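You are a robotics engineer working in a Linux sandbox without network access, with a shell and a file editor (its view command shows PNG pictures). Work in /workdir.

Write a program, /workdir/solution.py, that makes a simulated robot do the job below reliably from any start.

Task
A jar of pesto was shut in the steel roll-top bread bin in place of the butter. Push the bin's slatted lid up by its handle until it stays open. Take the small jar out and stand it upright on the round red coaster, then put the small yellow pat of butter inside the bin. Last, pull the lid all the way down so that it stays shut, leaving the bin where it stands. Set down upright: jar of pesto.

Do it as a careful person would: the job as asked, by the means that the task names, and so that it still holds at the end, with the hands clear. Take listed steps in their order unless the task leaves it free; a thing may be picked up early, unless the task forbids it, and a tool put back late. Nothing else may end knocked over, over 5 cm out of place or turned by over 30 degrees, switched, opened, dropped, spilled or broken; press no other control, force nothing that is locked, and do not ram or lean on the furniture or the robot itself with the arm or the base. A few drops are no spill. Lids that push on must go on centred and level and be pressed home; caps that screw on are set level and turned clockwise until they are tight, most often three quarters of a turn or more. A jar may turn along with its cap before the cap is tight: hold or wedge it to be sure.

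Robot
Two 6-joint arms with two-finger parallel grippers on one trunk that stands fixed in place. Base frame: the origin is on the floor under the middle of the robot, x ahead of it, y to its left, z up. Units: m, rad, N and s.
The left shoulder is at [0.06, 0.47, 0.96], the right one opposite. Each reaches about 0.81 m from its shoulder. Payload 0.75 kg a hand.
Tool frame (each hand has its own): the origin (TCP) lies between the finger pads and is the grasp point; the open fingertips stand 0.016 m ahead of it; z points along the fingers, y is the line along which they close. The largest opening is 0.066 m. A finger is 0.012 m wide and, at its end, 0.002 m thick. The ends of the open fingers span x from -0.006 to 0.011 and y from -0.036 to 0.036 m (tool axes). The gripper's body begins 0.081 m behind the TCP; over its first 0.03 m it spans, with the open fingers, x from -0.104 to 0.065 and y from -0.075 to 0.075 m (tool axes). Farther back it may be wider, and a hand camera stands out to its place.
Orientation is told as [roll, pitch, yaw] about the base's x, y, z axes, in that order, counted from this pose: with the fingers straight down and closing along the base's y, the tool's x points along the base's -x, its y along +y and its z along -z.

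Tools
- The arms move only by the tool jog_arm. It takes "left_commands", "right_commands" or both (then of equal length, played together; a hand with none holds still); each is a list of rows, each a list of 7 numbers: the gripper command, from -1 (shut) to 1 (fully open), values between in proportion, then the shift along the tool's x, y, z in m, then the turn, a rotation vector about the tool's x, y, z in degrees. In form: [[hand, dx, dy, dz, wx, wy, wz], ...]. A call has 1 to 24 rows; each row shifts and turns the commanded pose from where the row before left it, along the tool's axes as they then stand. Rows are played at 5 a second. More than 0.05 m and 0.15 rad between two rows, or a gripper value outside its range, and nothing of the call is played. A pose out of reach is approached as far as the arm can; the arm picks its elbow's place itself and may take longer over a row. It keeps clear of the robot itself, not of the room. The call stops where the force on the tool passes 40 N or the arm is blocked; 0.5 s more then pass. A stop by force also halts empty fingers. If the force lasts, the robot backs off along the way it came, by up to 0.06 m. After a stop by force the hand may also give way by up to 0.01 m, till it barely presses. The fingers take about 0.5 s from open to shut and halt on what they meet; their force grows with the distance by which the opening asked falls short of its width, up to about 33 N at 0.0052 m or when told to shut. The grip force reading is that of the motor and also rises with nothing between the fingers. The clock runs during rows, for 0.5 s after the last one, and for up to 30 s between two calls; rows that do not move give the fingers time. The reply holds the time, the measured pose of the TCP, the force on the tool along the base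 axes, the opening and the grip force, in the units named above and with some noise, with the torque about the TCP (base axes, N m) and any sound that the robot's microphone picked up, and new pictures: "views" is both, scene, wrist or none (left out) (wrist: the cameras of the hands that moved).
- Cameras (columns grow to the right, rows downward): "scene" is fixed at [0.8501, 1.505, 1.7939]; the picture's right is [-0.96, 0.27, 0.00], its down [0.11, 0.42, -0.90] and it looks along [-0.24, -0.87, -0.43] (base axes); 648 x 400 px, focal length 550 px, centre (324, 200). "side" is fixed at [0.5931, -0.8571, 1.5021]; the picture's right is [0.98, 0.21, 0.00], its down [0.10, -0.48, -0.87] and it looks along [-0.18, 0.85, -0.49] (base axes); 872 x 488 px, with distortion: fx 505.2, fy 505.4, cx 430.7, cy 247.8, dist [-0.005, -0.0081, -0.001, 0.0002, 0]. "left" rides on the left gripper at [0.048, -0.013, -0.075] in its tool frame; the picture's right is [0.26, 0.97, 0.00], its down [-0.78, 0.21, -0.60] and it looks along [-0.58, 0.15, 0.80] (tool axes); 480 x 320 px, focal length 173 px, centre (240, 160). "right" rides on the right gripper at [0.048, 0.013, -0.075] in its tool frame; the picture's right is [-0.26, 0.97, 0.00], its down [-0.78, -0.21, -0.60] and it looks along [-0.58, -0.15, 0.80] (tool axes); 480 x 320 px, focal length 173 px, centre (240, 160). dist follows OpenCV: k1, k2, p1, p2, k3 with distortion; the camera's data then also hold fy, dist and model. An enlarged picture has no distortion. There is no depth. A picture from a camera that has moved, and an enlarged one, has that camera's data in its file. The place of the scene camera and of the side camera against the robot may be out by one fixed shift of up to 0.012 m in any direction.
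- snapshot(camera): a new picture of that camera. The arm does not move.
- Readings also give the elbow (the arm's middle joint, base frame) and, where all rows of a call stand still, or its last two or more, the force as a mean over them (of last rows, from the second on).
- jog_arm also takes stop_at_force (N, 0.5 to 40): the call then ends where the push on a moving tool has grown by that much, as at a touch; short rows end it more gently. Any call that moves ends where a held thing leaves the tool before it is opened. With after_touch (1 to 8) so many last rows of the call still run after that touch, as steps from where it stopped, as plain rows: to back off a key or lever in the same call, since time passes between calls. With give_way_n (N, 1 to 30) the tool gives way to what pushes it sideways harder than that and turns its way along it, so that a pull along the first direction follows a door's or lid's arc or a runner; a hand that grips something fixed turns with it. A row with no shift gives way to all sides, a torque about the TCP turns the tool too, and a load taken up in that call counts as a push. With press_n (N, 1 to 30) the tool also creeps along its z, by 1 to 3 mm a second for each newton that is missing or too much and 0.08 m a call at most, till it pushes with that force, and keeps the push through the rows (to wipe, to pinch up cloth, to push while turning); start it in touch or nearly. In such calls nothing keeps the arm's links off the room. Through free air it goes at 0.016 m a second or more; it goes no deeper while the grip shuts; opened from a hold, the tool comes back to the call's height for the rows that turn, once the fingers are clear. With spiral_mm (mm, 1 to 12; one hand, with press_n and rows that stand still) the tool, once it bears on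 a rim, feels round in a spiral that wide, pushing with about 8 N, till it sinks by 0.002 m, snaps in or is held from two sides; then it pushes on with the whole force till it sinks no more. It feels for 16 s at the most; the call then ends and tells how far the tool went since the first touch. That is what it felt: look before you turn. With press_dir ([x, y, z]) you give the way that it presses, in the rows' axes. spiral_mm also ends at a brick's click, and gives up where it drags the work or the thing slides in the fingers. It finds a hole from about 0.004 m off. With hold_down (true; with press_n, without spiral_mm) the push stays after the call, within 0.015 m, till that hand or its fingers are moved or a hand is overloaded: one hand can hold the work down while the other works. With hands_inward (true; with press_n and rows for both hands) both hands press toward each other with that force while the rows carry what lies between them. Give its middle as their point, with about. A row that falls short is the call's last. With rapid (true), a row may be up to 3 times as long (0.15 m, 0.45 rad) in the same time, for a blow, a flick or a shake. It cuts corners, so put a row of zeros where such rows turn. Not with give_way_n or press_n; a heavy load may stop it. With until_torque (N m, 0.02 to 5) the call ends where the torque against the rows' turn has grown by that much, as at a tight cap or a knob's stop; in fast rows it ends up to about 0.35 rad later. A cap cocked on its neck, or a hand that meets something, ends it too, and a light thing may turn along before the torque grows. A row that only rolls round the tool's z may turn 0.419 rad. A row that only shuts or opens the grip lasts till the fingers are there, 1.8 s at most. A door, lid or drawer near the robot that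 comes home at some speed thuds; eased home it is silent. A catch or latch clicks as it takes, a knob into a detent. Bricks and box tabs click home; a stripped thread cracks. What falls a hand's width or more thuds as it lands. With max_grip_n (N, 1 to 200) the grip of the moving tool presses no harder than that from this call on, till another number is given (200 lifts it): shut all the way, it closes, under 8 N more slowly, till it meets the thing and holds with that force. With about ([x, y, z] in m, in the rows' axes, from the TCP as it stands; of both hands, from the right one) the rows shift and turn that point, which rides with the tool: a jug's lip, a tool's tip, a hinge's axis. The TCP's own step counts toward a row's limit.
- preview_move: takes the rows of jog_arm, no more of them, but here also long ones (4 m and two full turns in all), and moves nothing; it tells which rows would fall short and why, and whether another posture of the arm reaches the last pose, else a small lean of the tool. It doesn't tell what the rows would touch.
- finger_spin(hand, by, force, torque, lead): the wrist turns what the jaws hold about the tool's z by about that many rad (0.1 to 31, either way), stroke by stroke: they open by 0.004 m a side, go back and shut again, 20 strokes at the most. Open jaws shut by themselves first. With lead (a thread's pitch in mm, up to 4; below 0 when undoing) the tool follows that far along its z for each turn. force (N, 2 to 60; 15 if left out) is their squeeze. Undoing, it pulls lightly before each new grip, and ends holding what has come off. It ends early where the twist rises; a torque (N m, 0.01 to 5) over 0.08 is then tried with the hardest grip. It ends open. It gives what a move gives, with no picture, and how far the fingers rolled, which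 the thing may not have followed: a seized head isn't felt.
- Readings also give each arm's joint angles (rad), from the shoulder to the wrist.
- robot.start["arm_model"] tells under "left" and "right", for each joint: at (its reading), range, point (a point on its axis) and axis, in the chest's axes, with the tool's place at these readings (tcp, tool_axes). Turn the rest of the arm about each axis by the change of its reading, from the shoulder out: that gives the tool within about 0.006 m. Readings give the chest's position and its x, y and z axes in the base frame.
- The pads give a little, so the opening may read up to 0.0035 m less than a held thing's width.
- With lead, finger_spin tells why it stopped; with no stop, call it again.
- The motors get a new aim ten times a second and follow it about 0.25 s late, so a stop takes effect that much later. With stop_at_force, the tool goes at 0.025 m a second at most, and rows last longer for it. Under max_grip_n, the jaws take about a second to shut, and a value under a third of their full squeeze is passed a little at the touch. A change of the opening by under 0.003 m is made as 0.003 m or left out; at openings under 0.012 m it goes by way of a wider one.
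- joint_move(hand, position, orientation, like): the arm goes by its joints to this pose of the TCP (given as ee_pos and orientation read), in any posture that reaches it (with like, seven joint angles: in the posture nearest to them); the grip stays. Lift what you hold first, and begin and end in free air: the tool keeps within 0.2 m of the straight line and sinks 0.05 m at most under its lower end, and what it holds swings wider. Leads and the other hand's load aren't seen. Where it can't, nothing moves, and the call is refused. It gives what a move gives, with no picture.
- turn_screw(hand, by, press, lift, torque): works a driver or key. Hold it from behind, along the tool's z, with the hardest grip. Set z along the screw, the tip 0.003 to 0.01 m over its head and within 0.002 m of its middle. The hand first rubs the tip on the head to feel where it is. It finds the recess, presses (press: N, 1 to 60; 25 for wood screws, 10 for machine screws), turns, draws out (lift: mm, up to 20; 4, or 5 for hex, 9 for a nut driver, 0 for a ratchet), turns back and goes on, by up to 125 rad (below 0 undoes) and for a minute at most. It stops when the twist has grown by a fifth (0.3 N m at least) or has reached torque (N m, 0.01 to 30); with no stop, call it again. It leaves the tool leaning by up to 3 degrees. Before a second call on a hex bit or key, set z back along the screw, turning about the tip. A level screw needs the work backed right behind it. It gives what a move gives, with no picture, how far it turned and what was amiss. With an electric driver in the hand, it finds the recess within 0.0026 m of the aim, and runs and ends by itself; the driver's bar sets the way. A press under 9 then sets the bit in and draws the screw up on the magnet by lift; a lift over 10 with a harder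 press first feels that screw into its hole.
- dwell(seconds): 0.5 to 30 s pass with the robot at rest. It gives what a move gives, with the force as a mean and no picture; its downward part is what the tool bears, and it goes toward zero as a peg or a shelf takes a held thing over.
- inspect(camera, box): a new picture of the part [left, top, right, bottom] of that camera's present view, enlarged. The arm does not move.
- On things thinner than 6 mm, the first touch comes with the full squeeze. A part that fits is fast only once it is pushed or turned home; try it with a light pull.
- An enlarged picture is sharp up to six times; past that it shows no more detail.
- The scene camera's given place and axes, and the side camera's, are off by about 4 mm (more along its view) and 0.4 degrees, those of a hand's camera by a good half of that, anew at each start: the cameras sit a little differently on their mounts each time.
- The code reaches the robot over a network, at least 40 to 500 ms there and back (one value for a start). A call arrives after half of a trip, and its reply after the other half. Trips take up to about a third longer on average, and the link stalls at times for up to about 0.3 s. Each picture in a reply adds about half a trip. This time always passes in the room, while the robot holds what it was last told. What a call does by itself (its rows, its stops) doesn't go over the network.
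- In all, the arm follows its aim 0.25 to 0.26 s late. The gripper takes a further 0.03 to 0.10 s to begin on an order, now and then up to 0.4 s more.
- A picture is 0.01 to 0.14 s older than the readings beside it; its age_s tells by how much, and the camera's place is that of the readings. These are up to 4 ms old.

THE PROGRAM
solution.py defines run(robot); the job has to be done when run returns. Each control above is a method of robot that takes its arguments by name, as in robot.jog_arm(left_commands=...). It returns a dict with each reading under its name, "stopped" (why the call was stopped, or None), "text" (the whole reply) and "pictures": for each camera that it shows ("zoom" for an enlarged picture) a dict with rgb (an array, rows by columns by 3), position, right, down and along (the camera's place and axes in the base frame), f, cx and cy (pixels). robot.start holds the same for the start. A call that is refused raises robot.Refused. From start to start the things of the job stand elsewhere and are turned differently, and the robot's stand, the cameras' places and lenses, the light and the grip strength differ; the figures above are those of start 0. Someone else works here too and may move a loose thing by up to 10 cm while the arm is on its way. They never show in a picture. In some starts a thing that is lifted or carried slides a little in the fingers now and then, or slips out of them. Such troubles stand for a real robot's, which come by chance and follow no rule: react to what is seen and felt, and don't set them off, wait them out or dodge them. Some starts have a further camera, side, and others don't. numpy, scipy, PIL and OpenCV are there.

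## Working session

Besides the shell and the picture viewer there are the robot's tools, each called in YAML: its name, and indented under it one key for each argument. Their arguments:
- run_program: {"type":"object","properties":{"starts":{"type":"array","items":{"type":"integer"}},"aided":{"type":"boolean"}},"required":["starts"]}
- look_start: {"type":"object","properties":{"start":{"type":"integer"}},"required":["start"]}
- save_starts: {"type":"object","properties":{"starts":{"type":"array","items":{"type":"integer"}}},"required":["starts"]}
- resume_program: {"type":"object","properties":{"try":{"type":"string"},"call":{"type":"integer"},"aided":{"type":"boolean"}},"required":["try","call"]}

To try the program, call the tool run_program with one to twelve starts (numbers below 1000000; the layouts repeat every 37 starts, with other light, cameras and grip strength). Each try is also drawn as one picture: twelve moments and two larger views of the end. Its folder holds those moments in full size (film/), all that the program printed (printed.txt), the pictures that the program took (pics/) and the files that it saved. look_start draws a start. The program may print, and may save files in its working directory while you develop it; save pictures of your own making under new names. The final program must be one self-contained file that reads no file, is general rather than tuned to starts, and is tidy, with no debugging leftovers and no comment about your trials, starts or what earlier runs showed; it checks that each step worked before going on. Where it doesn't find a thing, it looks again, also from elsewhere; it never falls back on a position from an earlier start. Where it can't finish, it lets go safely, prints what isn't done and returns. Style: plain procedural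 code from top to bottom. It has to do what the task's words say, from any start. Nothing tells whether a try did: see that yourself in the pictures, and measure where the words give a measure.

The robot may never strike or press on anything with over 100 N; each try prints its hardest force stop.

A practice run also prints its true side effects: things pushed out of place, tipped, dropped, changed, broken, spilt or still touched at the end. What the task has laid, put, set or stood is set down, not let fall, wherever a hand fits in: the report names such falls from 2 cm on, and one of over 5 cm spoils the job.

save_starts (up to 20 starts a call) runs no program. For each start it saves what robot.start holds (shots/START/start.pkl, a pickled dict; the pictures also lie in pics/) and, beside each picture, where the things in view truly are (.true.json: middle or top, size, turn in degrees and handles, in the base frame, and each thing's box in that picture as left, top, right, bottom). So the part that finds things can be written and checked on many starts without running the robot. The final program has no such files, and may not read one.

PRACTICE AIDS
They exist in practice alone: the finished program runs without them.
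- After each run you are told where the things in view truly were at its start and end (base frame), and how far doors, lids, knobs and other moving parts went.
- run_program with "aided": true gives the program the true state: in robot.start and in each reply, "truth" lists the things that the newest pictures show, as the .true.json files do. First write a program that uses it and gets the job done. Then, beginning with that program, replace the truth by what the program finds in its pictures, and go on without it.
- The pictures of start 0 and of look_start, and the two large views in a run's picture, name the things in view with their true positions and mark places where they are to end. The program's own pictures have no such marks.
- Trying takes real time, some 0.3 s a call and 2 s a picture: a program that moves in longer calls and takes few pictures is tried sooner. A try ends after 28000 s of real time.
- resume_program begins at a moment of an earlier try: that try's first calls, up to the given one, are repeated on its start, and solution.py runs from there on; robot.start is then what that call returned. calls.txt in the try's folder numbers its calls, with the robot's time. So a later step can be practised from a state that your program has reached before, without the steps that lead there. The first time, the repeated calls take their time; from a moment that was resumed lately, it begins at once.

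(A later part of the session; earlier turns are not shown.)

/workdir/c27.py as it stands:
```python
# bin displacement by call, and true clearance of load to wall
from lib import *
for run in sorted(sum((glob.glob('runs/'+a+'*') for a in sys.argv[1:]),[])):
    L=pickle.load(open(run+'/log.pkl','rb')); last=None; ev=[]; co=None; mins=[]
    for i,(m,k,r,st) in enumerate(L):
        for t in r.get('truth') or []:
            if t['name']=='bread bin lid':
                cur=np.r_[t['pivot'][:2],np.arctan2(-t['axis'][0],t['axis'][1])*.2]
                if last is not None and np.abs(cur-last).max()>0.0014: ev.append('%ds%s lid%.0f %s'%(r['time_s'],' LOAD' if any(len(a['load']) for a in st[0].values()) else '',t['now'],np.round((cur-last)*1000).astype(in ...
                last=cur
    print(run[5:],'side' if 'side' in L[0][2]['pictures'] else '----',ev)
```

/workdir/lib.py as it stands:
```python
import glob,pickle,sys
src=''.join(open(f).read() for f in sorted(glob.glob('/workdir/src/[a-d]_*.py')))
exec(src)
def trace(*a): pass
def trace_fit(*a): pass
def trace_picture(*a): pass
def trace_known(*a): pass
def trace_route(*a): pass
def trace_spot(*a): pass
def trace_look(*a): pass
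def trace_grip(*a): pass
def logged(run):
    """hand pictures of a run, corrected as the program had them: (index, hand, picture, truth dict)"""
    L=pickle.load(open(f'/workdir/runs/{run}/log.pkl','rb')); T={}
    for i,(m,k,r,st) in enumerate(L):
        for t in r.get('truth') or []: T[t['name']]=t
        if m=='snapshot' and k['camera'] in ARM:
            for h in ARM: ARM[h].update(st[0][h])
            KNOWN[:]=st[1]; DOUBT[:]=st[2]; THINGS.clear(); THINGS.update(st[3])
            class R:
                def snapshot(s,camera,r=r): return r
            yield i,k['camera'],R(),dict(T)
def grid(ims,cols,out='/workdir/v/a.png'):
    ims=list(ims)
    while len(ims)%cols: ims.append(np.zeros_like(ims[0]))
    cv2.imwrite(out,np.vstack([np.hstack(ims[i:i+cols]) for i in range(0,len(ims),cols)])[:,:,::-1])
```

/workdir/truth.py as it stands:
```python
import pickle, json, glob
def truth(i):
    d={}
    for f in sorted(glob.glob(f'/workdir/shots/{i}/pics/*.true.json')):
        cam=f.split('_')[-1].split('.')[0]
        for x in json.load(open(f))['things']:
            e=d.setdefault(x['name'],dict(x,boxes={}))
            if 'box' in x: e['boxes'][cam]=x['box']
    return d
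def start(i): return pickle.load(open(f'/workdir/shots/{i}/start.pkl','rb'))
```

run_program:
  starts: [0,1,2,7,17,36]
  aided: true

```text
start 0: the program ran to its end; ended at 253 s after 113 calls; force stops 0; side effects: none; picture: runs/025_start0/film.png
truly, at the start (base frame, m): bread bin lid middle [0.523, 0.1, 0.992], turned to -0.0 degrees (shut 0.0, open 105.0); jar of pesto middle [0.56, 0.03, 0.951], turned -90.0 degrees; cork coaster middle [0.694, -0.229, 0.912], turned 158.0 degrees; butter pat middle [0.692, -0.325, 0.917], turned 23.0 degrees
truly, at the end (base frame, m): bread bin lid middle [0.524, 0.098, 0.992], turned to -0.0 degrees (shut 0.0, open 105.0); jar of pesto middle [0.693, -0.236, 0.95], turned -59.0 degrees; cork coaster middle [0.694, -0.229, 0.912], turned 158.0 degrees; butter pat middle [0.544, 0.003, 0.923], turned 11.0 degrees
truly, parts that move: bread bin lid turns from 0 (shut) to 105 (open) degrees: -0 at the start, -0 to 102.1 on the way, -0 at the end; nut cracker lever turns from 0 (shut) to 80 (open) degrees: -0 at the start, -0 to -0 on the way, -0 at the end; spring scale pan slides from -2 (shut) to 22 (open) mm: -0 at the start, -0 to -0 on the way, -0 at the end; baking top drawer slides from 0 (shut) to 377 (open) mm: 0 at the start, 0 to 0 on the way, 0 at the end; nut cracker ram slides from 0 (shut) to 35 (open) mm: -0 at the start, -0 to -0 on the way, -0 at the end; baking second drawer slides from 0 (shut) to 377 (open) mm: 0 at the start, 0 to 0 on the way, 0 at the end; salad spinner crank turns from 0 (shut) to 360 (open) degrees: -0 at the start, -0 to -0 on the way, -0 at the end; salad spinner lid turns from 0 (shut) to 100 (open) degrees: -0 at the start, -0 to -0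 on the way, -0 at the end
Done: the jar stands on the coaster, the butter is in the bin and the lid is shut.

start 1: the program ran to its end; ended at 341 s after 134 calls; force stops 0; side effects: none; picture: runs/025_start1/film.png
truly, at the start (base frame, m): bread bin lid middle [0.523, 0.2, 0.992], turned to -0.0 degrees (shut 0.0, open 105.0); jar of pesto middle [0.56, 0.13, 0.951], turned -90.0 degrees; cork coaster middle [0.536, -0.072, 0.912], turned -37.0 degrees; butter pat middle [0.654, -0.32, 0.917], turned -58.0 degrees; pasta roller gap dial middle [0.602, -0.661, 0.985], turned to 0.0 degrees (shut 0.0, open 120.0)
truly, at the end (base frame, m): bread bin lid middle [0.524, 0.199, 0.992], turned to -0.0 degrees (shut 0.0, open 105.0); jar of pesto middle [0.532, -0.07, 0.95], turned -100.0 degrees; cork coaster middle [0.536, -0.072, 0.912], turned -37.0 degrees; butter pat middle [0.551, 0.137, 0.923], turned -11.0 degrees; pasta roller gap dial middle [0.602, -0.661, 0.985], turned to 0.0 degrees (shut 0.0, open 120.0)
truly, parts that move: bread bin lid turns from 0 (shut) to 105 (open) degrees: -0 at the start, -0 to 103.3 on the way, -0 at the end; pasta roller gap dial turns from 0 (shut) to 120 (open) degrees: 0 at the start, 0 to 0 on the way, 0 at the end; baking top drawer slides from 0 (shut) to 377 (open) mm: 0 at the start, 0 to 0 on the way, 0 at the end; spring scale pan slides from -2 (shut) to 22 (open) mm: -0 at the start, -0 to -0 on the way, -0 at the end; nut cracker ram slides from 0 (shut) to 35 (open) mm: -0 at the start, -0 to -0 on the way, -0 at the end; baking second drawer slides from 0 (shut) to 377 (open) mm: 0 at the start, 0 to 0 on the way, 0 at the end; nut cracker lever turns from 0 (shut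) to 80 (open) degrees: -0 at the start, -0 to -0 on the way, -0 at the end; salad spinner crank turns from 0 (shut) to 360 (open) degrees: -0 at the start, -0 to -0 on the way, -0 at the end
Done: the jar stands on the coaster, the butter is in the bin and the lid is shut.

start 2: the program ran to its end; ended at 271 s after 96 calls; force stops 0; side effects: none; picture: runs/025_start2/film.png
truly, at the start (base frame, m): bread bin lid middle [0.523, 0.15, 0.992], turned to -0.0 degrees (shut 0.0, open 105.0); jar of pesto middle [0.56, 0.08, 0.951], turned -90.0 degrees; cork coaster middle [0.637, -0.154, 0.912], turned -110.0 degrees; butter pat middle [0.543, -0.2, 0.917], turned -26.0 degrees; pasta roller gap dial middle [0.602, -0.711, 0.985], turned to 0.0 degrees (shut 0.0, open 120.0)
truly, at the end (base frame, m): bread bin lid middle [0.575, 0.147, 1.137], turned to 100.5 degrees (shut 0.0, open 105.0); jar of pesto middle [0.633, -0.154, 0.95], turned -113.0 degrees; cork coaster middle [0.637, -0.154, 0.912], turned -110.0 degrees; butter pat middle [0.543, -0.2, 0.917], turned -26.0 degrees; bread bin top [0.608, 0.147, 0.916], turned -89.0 degrees; pasta roller gap dial middle [0.602, -0.711, 0.985], turned to 0.0 degrees (shut 0.0, open 120.0)
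truly, parts that move: bread bin lid turns from 0 (shut) to 105 (open) degrees: -0 at the start, -0 to 100.6 on the way, 100.5 at the end; pasta roller gap dial turns from 0 (shut) to 120 (open) degrees: 0 at the start, 0 to 0 on the way, 0 at the end; nut cracker lever turns from 0 (shut) to 80 (open) degrees: -0 at the start, -0 to -0 on the way, -0 at the end; spring scale pan slides from -2 (shut) to 22 (open) mm: -0 at the start, -0 to -0 on the way, -0 at the end; baking top drawer slides from 0 (shut) to 377 (open) mm: 0 at the start, 0 to 0 on the way, 0 at the end; nut cracker ram slides from 0 (shut) to 35 (open) mm: -0 at the start, -0 to -0 on the way, -0 at the end; baking second drawer slides from 0 (shut) to 377 (open) mm: 0 at the start, 0 to 0 on the way, 0 at the end; salad spinner crank turns from 0 (shut) to 360 (open) degrees: -0 at the start, -0 to -0 on the way, -0 at the end
[96] !no pick
The jar isn't on the coaster, the butter isn't in the bin and the lid is open.

start 7: the program ran to its end; ended at 277 s after 115 calls; force stops 0; side effects: none; picture: runs/025_start7/film.png
truly, at the start (base frame, m): bread bin lid middle [0.473, 0.05, 0.992], turned to -0.0 degrees (shut 0.0, open 105.0); jar of pesto middle [0.51, -0.02, 0.951], turned -90.0 degrees; cork coaster middle [0.643, -0.258, 0.912], turned 107.0 degrees; butter pat middle [0.533, -0.419, 0.917], turned 177.0 degrees
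truly, at the end (base frame, m): bread bin lid middle [0.473, 0.051, 0.992], turned to -0.0 degrees (shut 0.0, open 105.0); jar of pesto middle [0.643, -0.261, 0.95], turned -53.0 degrees; cork coaster middle [0.643, -0.258, 0.912], turned 106.0 degrees; butter pat middle [0.498, -0.001, 0.923], turned -152.0 degrees
truly, parts that move: bread bin lid turns from 0 (shut) to 105 (open) degrees: -0 at the start, -0 to 102.7 on the way, -0 at the end; nut cracker lever turns from 0 (shut) to 80 (open) degrees: -0 at the start, -0 to -0 on the way, -0 at the end; baking top drawer slides from 0 (shut) to 377 (open) mm: 0 at the start, 0 to 0 on the way, 0 at the end; spring scale pan slides from -2 (shut) to 22 (open) mm: -0 at the start, -0 to -0 on the way, -0 at the end; nut cracker ram slides from 0 (shut) to 35 (open) mm: -0 at the start, -0 to -0 on the way, -0 at the end; baking second drawer slides from 0 (shut) to 377 (open) mm: 0 at the start, 0 to 0 on the way, 0 at the end; salad spinner lid turns from 0 (shut) to 100 (open) degrees: -0 at the start, -0 to -0 on the way, -0 at the end; salad spinner basket turns from 0 (shut) to 360 (open) degrees: 0 at the start, 0 to 0 on the way, 0 at the end
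Done: the jar stands on the coaster, the butter is in the bin and the lid is shut.

start 17: the program ran to its end; ended at 347 s after 157 calls; force stops 0; side effects: none; picture: runs/025_start17/film.png
truly, at the start (base frame, m): bread bin lid middle [0.473, 0.2, 0.992], turned to -0.0 degrees (shut 0.0, open 105.0); jar of pesto middle [0.51, 0.13, 0.951], turned -90.0 degrees; cork coaster middle [0.532, -0.148, 0.912], turned -167.0 degrees; butter pat middle [0.628, -0.174, 0.917], turned -154.0 degrees; pasta roller gap dial middle [0.552, -0.661, 0.985], turned to 0.0 degrees (shut 0.0, open 120.0); pasta roller back roller middle [0.568, -0.77, 0.998], turned to 0.0 degrees (shut 0.0, open 360.0); bread bin middle [0.556, 0.2, 0.973], turned -90.0 degrees; pasta roller crank middle [0.551, -0.801, 0.998], turned to 0.0 degrees (shut 0.0, open 360.0)
truly, at the end (base frame, m): bread bin lid middle [0.474, 0.199, 0.992], turned to -0.0 degrees (shut 0.0, open 105.0); jar of pesto middle [0.531, -0.146, 0.95], turned -115.0 degrees; cork coaster middle [0.532, -0.148, 0.912], turned -167.0 degrees; butter pat middle [0.485, 0.106, 0.923], turned -157.0 degrees; pasta roller gap dial middle [0.552, -0.661, 0.985], turned to 0.0 degrees (shut 0.0, open 120.0); pasta roller back roller middle [0.568, -0.77, 0.998], turned to 0.0 degrees (shut 0.0, open 360.0); bread bin middle [0.557, 0.2, 0.973], turned -90.0 degrees; pasta roller crank middle [0.551, -0.801, 0.998], turned to 0.0 degrees (shut 0.0, open 360.0)
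truly, parts that move: bread bin lid turns from 0 (shut) to 105 (open) degrees: -0 at the start, -0 to 102.9 on the way, -0 at the end; pasta roller gap dial turns from 0 (shut) to 120 (open) degrees: 0 at the start, 0 to 0 on the way, 0 at the end; pasta roller back roller turns from 0 (shut) to 360 (open) degrees: 0 at the start, 0 to 0 on the way, 0 at the end; pasta roller crank turns from 0 (shut) to 360 (open) degrees: 0 at the start, 0 to 0 on the way, 0 at the end; spring scale needle turns from 0 (shut) to 320 (open) degrees: -0 at the start, -0 to -0 on the way, -0 at the end; nut cracker lever turns from 0 (shut) to 80 (open) degrees: -0 at the start, -0 to -0 on the way, -0 at the end; spring scale pan slides from -2 (shut) to 22 (open) mm: -0 at the start, -0 to -0 on the way, -0 at the end; baking top drawer slides from 0 (shut) to 377 (open) mm: 0 at the start, 0 to 0 on the way, 0 at the end
Done: the jar stands on the coaster, the butter is in the bin and the lid is shut.

start 36: the program ran to its end; ended at 296 s after 135 calls; force stops 0; side effects: none; picture: runs/025_start36/film.png
truly, at the start (base frame, m): bread bin lid middle [0.523, 0.1, 0.992], turned to -0.0 degrees (shut 0.0, open 105.0); jar of pesto middle [0.56, 0.03, 0.951], turned -90.0 degrees; cork coaster middle [0.561, -0.231, 0.912], turned 142.0 degrees; butter pat middle [0.665, -0.222, 0.917], turned -172.0 degrees
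truly, at the end (base frame, m): bread bin lid middle [0.525, 0.1, 0.992], turned to -0.0 degrees (shut 0.0, open 105.0); jar of pesto middle [0.562, -0.24, 0.95], turned -54.0 degrees; cork coaster middle [0.561, -0.231, 0.912], turned 142.0 degrees; butter pat middle [0.549, 0.023, 0.923], turned -162.0 degrees
truly, parts that move: bread bin lid turns from 0 (shut) to 105 (open) degrees: -0 at the start, -0 to 103.2 on the way, -0 at the end; nut cracker lever turns from 0 (shut) to 80 (open) degrees: -0 at the start, -0 to -0 on the way, -0 at the end; baking top drawer slides from 0 (shut) to 377 (open) mm: 0 at the start, 0 to 0 on the way, 0 at the end; spring scale pan slides from -2 (shut) to 22 (open) mm: -0 at the start, -0 to -0 on the way, -0 at the end; nut cracker ram slides from 0 (shut) to 35 (open) mm: -0 at the start, -0 to -0 on the way, -0 at the end; baking second drawer slides from 0 (shut) to 377 (open) mm: 0 at the start, 0 to 0 on the way, 0 at the end; salad spinner lid turns from 0 (shut) to 100 (open) degrees: -0 at the start, -0 to -0 on the way, -0 at the end; salad spinner basket turns from 0 (shut) to 360 (open) degrees: 0 at the start, 0 to 0 on the way, 0 at the end
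Done: the jar stands on the coaster, the butter is in the bin and the lid is shut.
```

```bash
cd /workdir && grep -v "^\[.*\] move.* 0 \|known\|fingers" runs/025_start2/trace.txt | cut -c1-230 | tail -60; python3 c27.py 025; python3 c30.py 025
```

```text
[8] route right [ 0.02  0.   -0.02  0.08  0.03  0.01 -0.02 -0.03] gap 121 (ends 121 289) elbow 1.03 wrist 0.98 roll 0.45
[15] route left [-0.    0.02  0.   -0.08  0.02  0.03  0.   -0.03] gap 132 (ends 273 132) elbow 1.48 wrist 1.19 roll 0.38
[19] sight left fit 0.41 matched 181 of 419, 1.5 sigma
[27] move left 1 [2.4 1.4 0.7]
[27] sight left fit 0.25 matched 68 of 248, 2.8 sigma
[45] !lid 101.7 0.0052 ([0.611, 0.147], 1.1, 100.5)
[54] sight left fit 0.32 matched 126 of 411, 2.3 sigma
[54] route left [ 0.01  0.03  0.   -0.03  0.    0.04  0.   -0.11] gap 69 (ends 69 155) elbow 1.52 wrist 1.20 roll 0.39
[59] route right [ 0.03 -0.01 -0.01 -0.05  0.03  0.    0.01 -0.04] gap 85 (ends 291 91) elbow 1.02 wrist 0.97 roll 0.41
[65] sight right fit 0.32 matched 199 of 411, 3.2 sigma
[68] look 29 right jar 0.59 d0.43 [-0.048 -0.067] [1 2] | butter 0.94 d0.29 [-0.071 -0.347] [ 4 -1] | coaster 0.98 d0.36 [ 0.021 -0.303] [ 1 -1] |
[72] look 31 right jar 0.84 d0.25 [-0.049 -0.072] [-1 -2] | coaster 0.43 d0.30 [ 0.026 -0.303] [ 6 -2] |
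[72] clear 0.13079416587297538 0.08823454194395178 0.13079324034070774
[72] !leg jar left 1.1 [-13.  40.] [-16.  40.] [-0.087 -0.08 ]
[72] route right [ 0.01  0.02 -0.02  0.    0.02  0.   -0.01 -0.03] gap 22 (ends 22 284) elbow 1.19 wrist 0.75 roll 0.15
[87] route left [ 0.01 -0.   -0.04  0.05 -0.01  0.02 -0.   -0.01] gap 21 (ends 155 21) elbow 1.46 wrist 0.68 roll 0.79
[93] look 34 left jar 0.63 d0.26 [ 0.043 -0.131] [17 -3] |
[96] !no pick
[97] look 37 left jar 0.76 d0.27 [ 0.046 -0.132] [20 -4] | butter 0.45 d0.35 [-0.065 -0.359] [ 10 -14] |
[97] clear 0.13079416587297538 0.08823454194395178 0.13079324034070774
[106] look 39 left jar 0.79 d0.26 [ 0.04 -0.13] [15 -2] | butter 0.45 d0.35 [-0.065 -0.36 ] [ 10 -14] |
[106] clear 0.13079416587297538 0.08823454194395178 0.13079324034070774
[116] look 41 left jar 0.76 d0.26 [ 0.039 -0.13 ] [13 -2] |
[116] clear 0.13079416587297538 0.08823454194395178 0.13079324034070774
[116] route left [-0.01  0.02 -0.03  0.09 -0.01  0.01 -0.01  0.02] gap 19 (ends 19 21) elbow 1.46 wrist 0.52 roll 0.72
[128] look 43 left jar 0.81 d0.26 [ 0.039 -0.131] [14 -2] | butter 0.45 d0.35 [-0.064 -0.361] [ 10 -16] |
[128] clear 0.13079416587297538 0.08823454194395178 0.13079324034070774
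[138] look 45 left jar 0.83 d0.26 [ 0.041 -0.131] [15 -2] | butter 0.45 d0.35 [-0.064 -0.361] [ 11 -15] |
[138] clear 0.13079416587297538 0.08823454194395178 0.13079324034070774
[148] look 47 left jar 0.79 d0.26 [ 0.037 -0.13 ] [12 -1] | butter 0.45 d0.35 [-0.063 -0.363] [ 12 -18] |
[148] clear 0.13079416587297538 0.08823454194395178 0.13079324034070774
[157] look 49 left jar 0.77 d0.26 [ 0.037 -0.129] [11 -1] | butter 0.45 d0.36 [-0.062 -0.364] [ 12 -19] |
[157] clear 0.13079416587297538 0.08823454194395178 0.13079324034070774
[157] !leg jar left 14.0 [-23.  20.] [-14.  20.] [-0.087 -0.08 ]
[157] route left [-0.1  -0.07  0.01 -0.03 -0.11 -0.04  0.04 -0.04] gap 22 (ends 22 28) elbow 1.35 wrist 0.34 roll 1.66
[171] look 51 left jar 0.83 d0.15 [ 0.032 -0.127] [7 2] |
[172] look 53 left jar 0.82 d0.14 [ 0.031 -0.126] [6 3] |
[175] grip before left jar opening 0.066 tcp-foot [-2.2  0.3 43.4]
[177] grip gripped left jar opening 0.0484 tcp-foot [-0.4  0.9 43.5]
[178] route left [-0.    0.    0.05 -0.03  0.02  0.01  0.06 -0.05  0.01  0.   -0.07 -0.05
 -0.    0.    0.11 -0.06] gap 0 (ends 0 24) elbow 1.04 wrist 0.32 roll 1.70
[192] grip down left jar opening 0.0478 tcp-foot [-1.6  1.2 42. ]
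[196] route left [-0.04  0.01  0.06  0.03 -0.04 -0.    0.02  0.19] gap 27 (ends 27 27) elbow 1.59 wrist 0.60 roll 1.74
[201] look 68 left jar 0.93 d0.25 [-0.091 -0.078] [1 3] |
[201] clear 0.13079416587297538 0.08823454194395178 0.13079324034070774
[201] route left [ 0.    0.03  0.01 -0.04  0.    0.04 -0.   -0.02] gap 29 (ends 29 155) elbow 1.59 wrist 0.81 roll 0.05
[209] route right [ 0.02  0.01 -0.01 -0.09  0.02  0.01  0.   -0.04] gap 112 (ends 289 112) elbow 1.35 wrist 0.90 roll 0.02
[215] look 71 right butter 0.42 d0.40 [-0.089 -0.015] [-14 330] | coaster 0.97 d0.25 [ 0.02  -0.304] [ 0 -3] |
[215] !leg jar right 0.2 [32. 34.] [ 0. 34.] [ 0.02  -0.305]
[215] route right [-0.02 -0.    0.07  0.03 -0.04 -0.    0.04  0.11] gap 23 (ends 111 23) elbow 1.24 wrist 0.53 roll 0.79
[222] look 73 right jar 0.90 d0.16 [-0.092 -0.081] [ 1 -1] | coaster 0.41 d0.31 [ 0.029 -0.305] [ 9 -4] |
[224] look 75 right jar 0.85 d0.14 [-0.09 -0.08] [3 0] | coaster 0.41 d0.30 [ 0.031 -0.307] [11 -5] |
[226] grip before right jar opening 0.066 tcp-foot [-0.7  0.4 44.4]
[228] grip gripped right jar opening 0.0488 tcp-foot [ 0.4  0.3 44.4]
[229] route right [ 0.    0.01 -0.01 -0.13  0.01  0.01 -0.22  0.12 -0.03  0.02 -0.15 -0.07
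  0.04  0.02  0.16 -0.01] gap 6 (ends 8 15) elbow 0.96 wrist 0.57 roll 1.12
[255] grip down right jar opening 0.0488 tcp-foot [-0.4  1.9 44. ]
[260] route left [-0.   -0.   -0.02 -0.21  0.    0.   -0.   -0.15] gap 155 (ends 155 155) elbow 1.58 wrist 1.65 roll 0.01
[264] route right [-0.01  0.02  0.02 -0.04  0.01  0.03  0.01 -0.07] gap 23 (ends 23 284) elbow 1.41 wrist 0.69 roll 1.04
[271] !end
025_start0 side ['36s lid44 [ 1 -1  2]']
025_start1 side []
025_start17 side ['42s lid90 [ 2 -1  2]', '317s lid54 [-1  0 -2]']
025_start2 side ['37s lid45 [ 1 -1  2]', '44s lid100 [ 1 -1  2]']
025_start36 side ['37s lid46 [ 1 -1  2]', '267s lid55 [ 0  0 -2]', '270s lid12 [0 0 2]', '274s lid-0 [ 0  1 -2]']
025_start7 side []
025_start0 jr[-7,-2,2] jr[-7,-2,2] jr[-8,-2,2] jr[-8,-2,2] jr[-7,-2,2] jr[-8,-2,3] jr[-8,-2,3] br[-5,-1,-1] br[-6,-1,-2] br[-5,-2,-1] br[-5,-2,-2] br[-4,-2,-2] br[-4,-1,-1]
025_start1 jl[-5,1,5] jl[-4,1,5] jl[-4,1,6] jl[-3,1,5] jl[-3,1,6] jl[-3,1,6] jl[-3,2,6] br[1,-4,-7] br[1,-4,-7] br[1,-5,-7] br[0,-5,-8] br[0,-4,-8]
025_start17 jr[-6,1,2] jr[-6,2,3] jr[-6,3,3] jr[-5,3,3] jr[-6,3,3] jr[-5,4,4] jr[-5,4,3] br[-3,3,4] br[-3,3,3] br[-3,4,3] br[-3,3,4] br[-4,3,3] br[-4,2,2]
025_start2 jr[-5,0,4] jr[-4,0,4] jr[-4,1,4] jr[-5,1,4] jr[-4,1,4] jr[-4,1,4] jr[-5,1,3]
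025_start36 jr[-1,-4,5] jr[-1,-3,7] jr[0,-4,7] jr[1,-5,7] jr[1,-6,6] jr[1,-6,7] jr[0,-8,6] br[-2,-2,-5] br[-2,-3,-5] br[-2,-2,-6] br[-1,-1,-5] br[0,-2,-5] br[0,-2,-5]
025_start7 jr[-5,-1,2] jr[-5,0,2] jr[-4,0,2] jr[-4,0,3] jr[-4,0,4] jr[-4,0,4] jr[-3,-1,4] br[-3,1,-3] br[-3,0,-4] br[-4,1,-4] br[-4,0,-4] br[-4,0,-5] br[-4,-1,-5]
('jar', 'r') 35 [-4.4 -0.7  3.7] [2.5 2.8 1.6] [-8. -8.  2.] [1. 4. 7.]
('but', 'r') 29 [-2.4 -0.9 -2.8] [1.9 2.5 3.6] [-6. -5. -8.] [1. 4. 4.]
('jar', 'l') 7 [-3.5  1.   5.5] [0.8 0.3 0.3] [-5.  1.  5.] [-3.  2.  6.]
```

```bash
cd /workdir && cat c15.py && cut -c1-170 plan_jar.txt | head -40; ls runs/025_start2 | head -40
```

```text
from lib import *
from truth import *
import time
def setup(i):
    T=truth(i); L=T['bread bin lid']; KNOWN[:]=0; KNOWN[:4]=*L['pivot'][:2],np.arctan2(-L['axis'][0],L['axis'][1]),np.radians(102)
    THINGS.clear()
    THINGS['coaster']=dict(foot=np.r_[T['cork coaster']['centre'][:2],COUNTER],heading=0)
    THINGS['butter']=dict(foot=np.r_[T['butter pat']['centre'][:2],COUNTER],heading=T['butter pat']['yaw'])
    THINGS['jar']=dict(foot=from_bin([-.048,-.07,.006]),heading=0)
def show(w,name):
    h=w['hand']; o=[]
    for (f,hd,pt),op in zip((w['take'],w['put']),('wide','loose')):
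        body=hand_points(h,HOLD[name][op]); body=body[body[:,2]<-.02]
        P=[hold_pose(name,f,hd,pt,b) for b in (0,.03,.06)]
        o.append('%3.0f/%2.0f g%2.0f e%.2f'%(hd,pt,1000*min(gaps(p+body@A.T,name).min() for p,A in P),inverse(h,*P[0])[2]))
    return '%s %.1f %s > %s %s'%(h[0],min(w['cost'],999),o[0],o[1],np.round(to_bin(w['put'][0])[:2]*1000).astype(int) if name=='butter' or not w['last'] else '')
import lib
def rt(h,a,b):
    P=[a]+route(h,a,b); pp=[between(x,y,np.linspace(0,1,20)) for x,y in zip(P,P[1:])]; p=np.vstack([x[0] for x in pp]); A=np.vstack([x[1] for x in pp])
    g=gaps(p[:,None]+body_of(h)@A.transpose(0,2,1)).min(1); q=inverse(h,p,A); v=(p[:,0]<counter_edge()+.01)[1:]@np.linalg.norm(np.diff(p,axis=0),axis=1)
    if g.min()<.005 or np.abs(q[:,3]).max()>2.8 or q[:,2].min()<.6: costs.append(99)
    return '[g%.0f w%.2f r%.1f e%.2f'%(1000*g.min(),q[:,4].min(),np.abs(q[:,3]).max(),q[:,2].min())+(' h%.0f v%.0f]'%(1000*(p[:,2].max()-COUNTER-.042),1000*v) if len(ARM[h]['load']) else ']')
def carry(robot,name,leg):
    h=leg['hand']; arm=ARM[h]; arm.update(opening=HOLD[name]['wide'],load=np.zeros((0,3))); f,hd,pt=leg['take']
    r1=rt(h,(SHOULDER[h]+[.24,0,.198],TOOL_DOWN),hold_pose(name,*leg['take'],APPROACH)) if name=='jar' else ''
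    p,A=hold_pose(name,f,hd,pt); arm.update(opening=HOLD[name]['width'],load=(shape_of(name)@rot(np.radians(hd)*UP).T+f-p)@A); del THINGS[name]
    r2=rt(h,(p+LIFT*UP-.025*A[:,2],A),hold_pose(name,leg['put'][0]+HOVER*UP,*leg['put'][1:]))
    out.append(show(leg,name)+r1+r2); THINGS[name]=dict(foot=leg['put'][0],heading=leg['put'][1]); costs.append(leg['cost'])
lib.carry=carry; lib.find=lambda *a:THINGS
def job():
    for n in('jar',) if moved=='jar' else ('jar','butter'):
        out.append('|')
        for k in range(4):
            if is_in_place(n,THINGS): break
            if n=='jar' and not is_in_place('butter',THINGS): make_way(None)
            leg=next_leg(n,THINGS[n],*goal_of(n)); carry(None,n,leg)
            if leg['cost']>WORST: return
def free(name,f):
    x,y,_=to_bin(f); r={'jar':.026,'butter':.02,'coaster':.046}[name]
    if name=='jar': ok=-.116+r<x<.11-r and abs(y)<.176-r
    else: ok=y<-.187-r and f[0]>min(from_bin([[-.129,-.186,0],[-.129,.186,0]])[:,0])+r and x<.17-r
    return ok and all(norm((f-o['foot'])[:2])>r+{'jar':.026,'butter':.02,'coaster':.046}[k] for k,o in THINGS.items() if k!=name)
if __name__=='__main__':
  moved=sys.argv[1]; rng=np.random.default_rng(int(sys.argv[2]))
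  for i in map(int,sys.argv[3:]):
    setup(i); t=time.time(); out=[]; costs=[]
    if moved in THINGS:
        for k in range(1000):
            a=rng.uniform(0,6.283) if i%4==0 else rng.uniform(-2.3,-.7); f=THINGS[moved]['foot']+rng.uniform(.05,.1)*np.array([np.cos(a),np.sin(a),0])
            if free(moved,f): THINGS[moved]['foot']=f; break
        out+=[moved,np.round(to_bin(THINGS[moved]['foot'])[:2]*1000).astype(int)]
    job()
    print('%2d'%i,'BAD' if max(costs)>WORST else 'ok ',*out,'%.1fs'%(time.time()-t),flush=True)
 0 ok  jar [12  7] | l 1.9  -0/23 g12 e1.20 > -15/23 g35 e1.39 [-87 -80] r 0.1  23/38 g25 e1.07 >  39/38 g34 e1.08  | r 0.4  23/49 g30 e1.22 >  11/39 g19 e0.99 [-65 -98] 
 1 ok  jar [-75  -4] | l 1.1  -5/24 g33 e1.90 > -19/24 g13 e0.81  | r 1.5  33/47 g29 e1.43 >  28/30 g15 e0.87 [ -96 -100] l 0.1 -62/51 g31 e1.49 > -24/52 g20 e1.47 [-56 -
 2 ok  jar [ -15 -132] | l 2.4 -56/23 g11 e1.18 > -14/23 g35 e1.60 [-87 -80] r 0.3  25/28 g21 e0.93 >   2/28 g25 e1.29  | r 0.8  65/46 g28 e1.61 >  18/34 g16 e0.87 [-72 -
 3 ok  jar [-97 -86] | r 0.9  33/24 g16 e0.80 >  11/24 g35 e1.74  | r 1.5 -17/43 g24 e1.05 >  28/28 g15 e0.90 [ -96 -100] l 0.1 -62/50 g31 e1.50 > -20/50 g24 e1.49 [-56 -
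 4 ok  jar [ -46 -147] | l 1.5 -61/32 g13 e0.87 > -75/32 g26 e1.32 [-87 -80] r 0.1  19/38 g30 e1.47 >  50/38 g27 e1.28  | r 0.1  25/57 g35 e1.77 >  27/51 g21 e1.13 [-55 -
 5 ok  jar [-91   8] | l 1.1 -60/41 g32 e1.70 > -15/41 g44 e1.41 [-87 -80] r 0.3  25/28 g20 e0.94 >   8/28 g42 e1.78  | r 1.1  17/46 g28 e1.64 >  18/33 g14 e0.85 [-69 -95
 6 ok  jar [-75  -2] | r 0.1  28/39 g43 e1.25 >  45/39 g33 e2.07  | r 0.2  46/52 g32 e2.16 >  42/53 g21 e1.27 [-62 -37] 1.3s
 7 ok  jar [ -1 -18] | r 0.6  16/26 g14 e0.94 >  48/26 g21 e1.50  | r 0.2  -3/58 g36 e1.92 >  21/52 g21 e1.14 [-59 -61] 1.4s
 8 ok  jar [-40  -7] | l 1.3  -8/40 g26 e1.55 > -17/40 g43 e1.58 [-87 -80] r 0.5  18/29 g17 e0.88 >  61/29 g26 e1.24  | r 1.0  43/42 g23 e2.08 >  12/36 g15 e0.87 [-76 -98
 9 ok  jar [ -50 -134] | l 1.3 -63/29 g14 e1.60 > -72/29 g21 e1.83 [-87 -80] r 0.2  26/35 g23 e1.01 >  63/35 g36 e1.65  | r 0.8  -2/49 g30 e2.04 >  15/39 g18 e0.93 [-69 -
10 ok  jar [ 36 -91] | r 6.8  -2/30 g 3 e0.84 >  62/30 g28 e1.64  | r 0.1  58/51 g31 e2.08 >  32/50 g23 e1.15 [-56 -43] 4.6s
11 ok  jar [ 4 13] | l 1.4  -1/25 g15 e1.81 >  -2/25 g12 e0.86  | r 1.2  52/49 g30 e2.05 >  22/33 g17 e0.83 [-78 -98] 1.3s
12 ok  jar [ 27 -58] | l 6.2   5/25 g 6 e1.34 > -19/25 g23 e1.83 [-87 -80] r 0.1  29/37 g23 e1.06 >  62/37 g30 e1.48  | r 0.4  -5/46 g28 e1.84 >  36/39 g18 e0.90 [-65 -51
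13 ok  jar [-98 -53] | r 0.1  19/38 g42 e1.56 >  55/38 g41 e2.01  | r 0.2  57/51 g31 e1.23 >  35/53 g22 e1.34 [-61 -50] 1.5s
14 ok  jar [-101 -105] | r 0.2  12/36 g18 e1.04 >  56/36 g37 e1.42  | r 0.6  36/46 g28 e1.55 >  11/39 g19 e0.91 [ -66 -105] 1.4s
15 ok  jar [ -12 -136] | l 2.2 -36/26 g 9 e0.90 > -24/26 g26 e1.39 [-87 -80] r 0.1  20/38 g32 e1.52 >  48/38 g40 e1.38  | r 0.1 -12/48 g29 e2.05 >  20/46 g27 e1.25 [-52 -
16 ok  jar [9 1] | r 1.5  20/23 g 9 e0.83 >  14/23 g17 e2.06  | r 0.2  45/48 g29 e2.12 >  28/51 g23 e1.14 [-57 -48] 3.5s
17 ok  jar [ -84 -152] | r 0.1  26/53 g32 e1.20 >  31/57 g35 e1.87 [ -30 -528] l 1.3 -73/29 g21 e1.64 > -13/29 g15 e0.90 [ -75 -270] r 0.1  70/42 g41 e1.55 >  62/42 g46 e
18 ok  jar [-16  14] | l 1.1  -1/32 g20 e1.67 > -17/32 g39 e1.69 [-87 -80] r 0.2  25/37 g23 e1.00 >  58/37 g39 e1.39  | r 0.6   8/52 g32 e1.85 >  31/38 g15 e0.88 [-66 -54
19 ok  jar [-29 -20] | l 1.3  -5/28 g19 e1.83 > -24/28 g15 e0.88 [ -75 -300] r 0.1  14/40 g43 e1.67 >  57/40 g44 e1.47  | r 1.3  -1/41 g22 e1.68 >  21/30 g14 e0.84 [-72 -
20 BAD jar [   9 -143] | l 9.3 -41/23 g 4 e0.74 > -25/23 g34 e1.42 [-87 -80] 5.1s
21 ok  jar [   5 -122] | r 2.3 -21/23 g10 e0.82 >  43/23 g18 e1.61  | r 0.2  16/57 g35 e1.84 >  18/53 g22 e1.13 [-60 -66] 4.6s
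22 ok  jar [-61 -21] | r 0.1  33/41 g32 e1.15 >  54/41 g42 e1.61  | r 0.1   1/51 g31 e1.99 >  25/49 g23 e1.15 [-57 -47] 1.3s
23 ok  jar [-100 -138] | r 1.0   3/26 g11 e0.86 >  64/26 g21 e1.45  | r 1.4 -11/37 g15 e1.92 >  23/30 g15 e0.89 [-78 -94] 1.2s
24 ok  jar [ -15 -125] | l 1.8 -27/28 g11 e1.40 > -14/28 g37 e1.70 [-87 -80] r 0.2  25/36 g22 e1.02 >  55/36 g37 e1.75  | r 0.5 -25/45 g28 e1.69 >  29/35 g17 e0.89 [-63 -
25 ok  jar [-33  11] | l 1.0  -9/36 g27 e1.77 > -18/36 g41 e1.68 [-87 -80] r 0.1  22/38 g25 e1.15 >  55/38 g40 e1.59  | r 0.4  17/48 g14 e1.48 >  25/38 g21 e0.98 [-56 -51
26 ok  jar [ -5 -10] | l 1.2  -4/28 g18 e1.61 > -12/28 g37 e1.69 [-87 -80] r 0.2  25/36 g23 e1.02 >  59/36 g37 e1.61  | r 0.5 -24/45 g27 e1.91 >  31/35 g20 e0.89 [-64 -49
27 ok  jar [   5 -117] | l 2.0 -18/23 g 9 e1.36 > -18/23 g26 e1.80 [-87 -80] r 0.2  27/35 g24 e1.01 >  66/35 g36 e1.74  | r 0.5  37/51 g31 e1.74 >  17/38 g19 e0.95 [-71 -
28 ok  jar [-91 -97] | r 0.2  10/38 g22 e1.48 >  53/38 g40 e1.59  | r 0.2  18/57 g35 e2.13 >  23/50 g30 e1.15 [-62 -50] 1.3s
29 ok  jar [  -4 -154] | l 5.2 -54/21 g 5 e1.65 >  -9/21 g28 e1.04  | r 2.1  74/43 g24 e1.80 >  32/26 g12 e0.81 [ -96 -100] l 0.1 -58/52 g32 e1.82 > -11/53 g21 e1.72 [-55
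30 ok  jar [ -88 -117] | r 0.5  -2/31 g13 e0.98 >  62/31 g27 e1.17  | r 0.3  26/55 g34 e1.75 >  37/43 g19 e0.93 [-63 -53] 1.3s
31 ok  jar [ -41 -130] | l 1.2 -49/36 g18 e0.90 > -24/36 g41 e1.26 [-87 -80] r 0.1  19/38 g30 e1.48 >  46/38 g30 e1.25  | r 0.2  62/50 g31 e1.50 >  24/48 g24 e1.17 [-52 -
32 ok  jar [ -22 -116] | l 1.4 -19/26 g15 e1.78 >   8/26 g11 e0.91  | r 2.1  53/41 g22 e1.74 >  32/25 g13 e0.81 [ -96 -100] l 0.1 -58/52 g32 e1.81 >  -9/48 g29 e1.79 [-54
33 ok  jar [ -21 -122] | r 1.1 -22/28 g11 e0.91 >  52/28 g25 e1.62  | r 0.1 -15/52 g32 e1.56 >  31/50 g23 e1.14 [-56 -43] 1.3s
34 ok  jar [-95 -23] | r 0.3  40/31 g39 e0.89 >  59/31 g27 e1.30  | r 0.5   3/49 g30 e1.74 >  30/36 g17 e0.89 [-67 -53] 2.2s
35 ok  jar [ -69 -125] | l 1.0 -59/44 g22 e1.39 > -23/44 g45 e1.58 [-87 -80] r 0.2  25/37 g23 e1.00 >  55/37 g38 e1.51  | r 0.7   3/47 g28 e2.09 >  20/38 g19 e0.90 [-73 -
36 ok  jar [-88 -39] | r 0.1   9/53 g33 e1.07 >  21/54 g33 e1.78 [ -30 -511] r 0.2  33/35 g35 e0.96 >  54/35 g36 e1.73  | r 0.5  21/50 g31 e1.84 >  11/40 g20 e0.94 [-67 -
calls.txt
dbg_002_fit.jpg
dbg_003_fit.jpg
dbg_007_fit.jpg
dbg_010_fit.jpg
dbg_014_fit.jpg
dbg_024_fit.jpg
dbg_027_fit.jpg
dbg_029_look.jpg
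dbg_031_look.jpg
dbg_034_look.jpg
dbg_037_look.jpg
dbg_039_look.jpg
dbg_041_look.jpg
dbg_043_look.jpg
dbg_045_look.jpg
dbg_047_look.jpg
dbg_049_look.jpg
dbg_051_look.jpg
dbg_053_look.jpg
dbg_068_look.jpg
dbg_071_look.jpg
dbg_073_look.jpg
dbg_075_look.jpg
film
film.png
log.pkl
pics
printed.txt
solution.py
trace.txt
```

```bash
cd /workdir && cat > c31.py <<'E'
# moves by the other person, from truth logs
import pickle,glob,numpy as np,sys
from scipy.spatial.transform import Rotation
for d in sorted(glob.glob('/workdir/runs/0*_start*')):
    try: L=pickle.load(open(d+'/log.pkl','rb'))
    except Exception: continue
    if isinstance(L,dict) or isinstance(L[0],dict) or len(L[0])<4: continue
    T={}; touched=set(); any_=False
    for i,(m,k,r,st) in enumerate(L):
        for t in r.get('truth') or []:
            any_=True
            n=t['name']
            if n in('jar of pesto','butter pat','cork coaster') and n in T and n not in touched and 'bread bin lid' in T:
                dd=np.array(t['centre'])-T[n]['centre']
                if np.hypot(*dd[:2])>0.015:
                    touched.add(n)
                    held=st and any(len(a['load']) for a in st[0].values())
                    if not held: print(d[14:],n,r['time_s'],np.round(np.array(T[n]['centre'])[:2]-T['bread bin lid']['pivot'][:2],3),np.round(np.array(t['centre'])[:2]-T['bread bin lid']['pivot'][:2],3))
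            T[n]=t
E
python3 c31.py
```

```text
011_start13 jar of pesto 83.8 [-0.042 -0.074] [-0.033 -0.141]
012_start1 butter pat 147.2 [ 0.045 -0.52 ] [ 0.002 -0.58 ]
012_start17 jar of pesto 109.0 [-0.047 -0.07 ] [-0.07  -0.136]
012_start36 jar of pesto 107.1 [-0.048 -0.07 ] [-0.064 -0.104]
013_start48 jar of pesto 94.9 [-0.047 -0.07 ] [-0.064 -0.15 ]
013_start49 jar of pesto 86.3 [-0.041 -0.074] [-0.006 -0.143]
013_start51 jar of pesto 81.5 [-0.048 -0.07 ] [ 0.005 -0.133]
013_start54 butter pat 81.7 [ 0.069 -0.372] [ 0.048 -0.427]
014_start48 jar of pesto 106.1 [-0.047 -0.071] [-0.069 -0.069]
014_start49 jar of pesto 93.3 [-0.041 -0.074] [-0.065 -0.08 ]
014_start49 butter pat 123.8 [-0.006 -0.423] [ 0.052 -0.437]
014_start51 jar of pesto 93.0 [-0.047 -0.071] [-0.07  -0.076]
014_start51 butter pat 129.1 [ 0.078 -0.522] [ 0.066 -0.533]
014_start60 jar of pesto 98.0 [-0.047 -0.07 ] [-0.069 -0.066]
014_start60 butter pat 291.4 [-0.043 -0.45 ] [-0.05 -0.47]
014_start73 butter pat 89.4 [ 0.055 -0.322] [ 0.04  -0.321]
014_start73 jar of pesto 125.0 [-0.047 -0.071] [-0.068 -0.076]
014_start75 jar of pesto 97.4 [-0.047 -0.071] [-0.012 -0.121]
014_start75 butter pat 174.5 [ 0.044 -0.518] [ 0.029 -0.528]
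014_start76 jar of pesto 97.7 [-0.047 -0.074] [-0.066 -0.067]
014_start79 jar of pesto 94.5 [-0.047 -0.07 ] [-0.066 -0.066]
014_start82 jar of pesto 95.2 [-0.059 -0.061] [-0.079 -0.056]
014_start82 butter pat 174.7 [-0.075 -0.489] [-0.086 -0.502]
014_start85 jar of pesto 103.5 [-0.047 -0.07 ] [-0.07  -0.066]
014_start85 butter pat 148.5 [-0.09  -0.455] [-0.101 -0.47 ]
014_start93 jar of pesto 99.4 [-0.048 -0.07 ] [-0.059 -0.021]
014_start93 butter pat 216.9 [ 0.049 -0.484] [ 0.031 -0.484]
014_start97 jar of pesto 105.0 [-0.046 -0.071] [-0.065 -0.068]
014_start97 butter pat 191.2 [-0.044 -0.452] [-0.061 -0.447]
016_start101 jar of pesto 86.0 [-0.043 -0.072] [-0.058 -0.08 ]
016_start104 jar of pesto 88.2 [-0.038 -0.076] [-0.033 -0.003]
016_start105 butter pat 122.5 [ 0.014 -0.285] [-0.005 -0.242]
016_start106 jar of pesto 102.3 [-0.047 -0.07 ] [-0.063 -0.069]
016_start108 jar of pesto 102.7 [-0.047 -0.069] [-0.063 -0.073]
016_start60 butter pat 184.7 [-0.043 -0.451] [-0.058 -0.447]
016_start73 jar of pesto 133.1 [-0.047 -0.071] [-0.062 -0.074]
016_start76 jar of pesto 87.5 [-0.048 -0.071] [-0.028 -0.129]
018_start110 jar of pesto 132.8 [-0.047 -0.071] [-0.063 -0.073]
018_start111 jar of pesto 93.4 [-0.047 -0.068] [-0.062 -0.074]
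018_start121 jar of pesto 78.5 [-0.047 -0.071] [ 0.042 -0.042]
018_start125 jar of pesto 98.4 [-0.047 -0.069] [-0.063 -0.073]
018_start126 butter pat 117.6 [-0.043 -0.394] [ 0.011 -0.424]
018_start129 jar of pesto 90.7 [-0.047 -0.069] [-0.062 -0.074]
018_start132 jar of pesto 85.7 [-0.046 -0.071] [-0.061 -0.073]
018_start133 jar of pesto 94.1 [-0.054 -0.064] [-0.069 -0.065]
018_start135 jar of pesto 101.6 [-0.046 -0.07 ] [-0.062 -0.074]
024_start1 butter pat 189.6 [ 0.044 -0.519] [-0.004 -0.543]
025_start2 jar of pesto 93.0 [-0.047 -0.07 ] [ 0.028 -0.128]
```

```bash
cd /workdir && python3 -c "
import cv2,numpy as np
ims=[cv2.imread('runs/025_start2/dbg_%03d_look.jpg'%i) for i in (34,39,51,53)]
cv2.imwrite('v/a.png',cv2.resize(np.vstack([np.hstack(ims[:2]),np.hstack(ims[2:])]),None,fx=.8,fy=.8,interpolation=cv2.INTER_AREA))"
```

```text
(no output)
```

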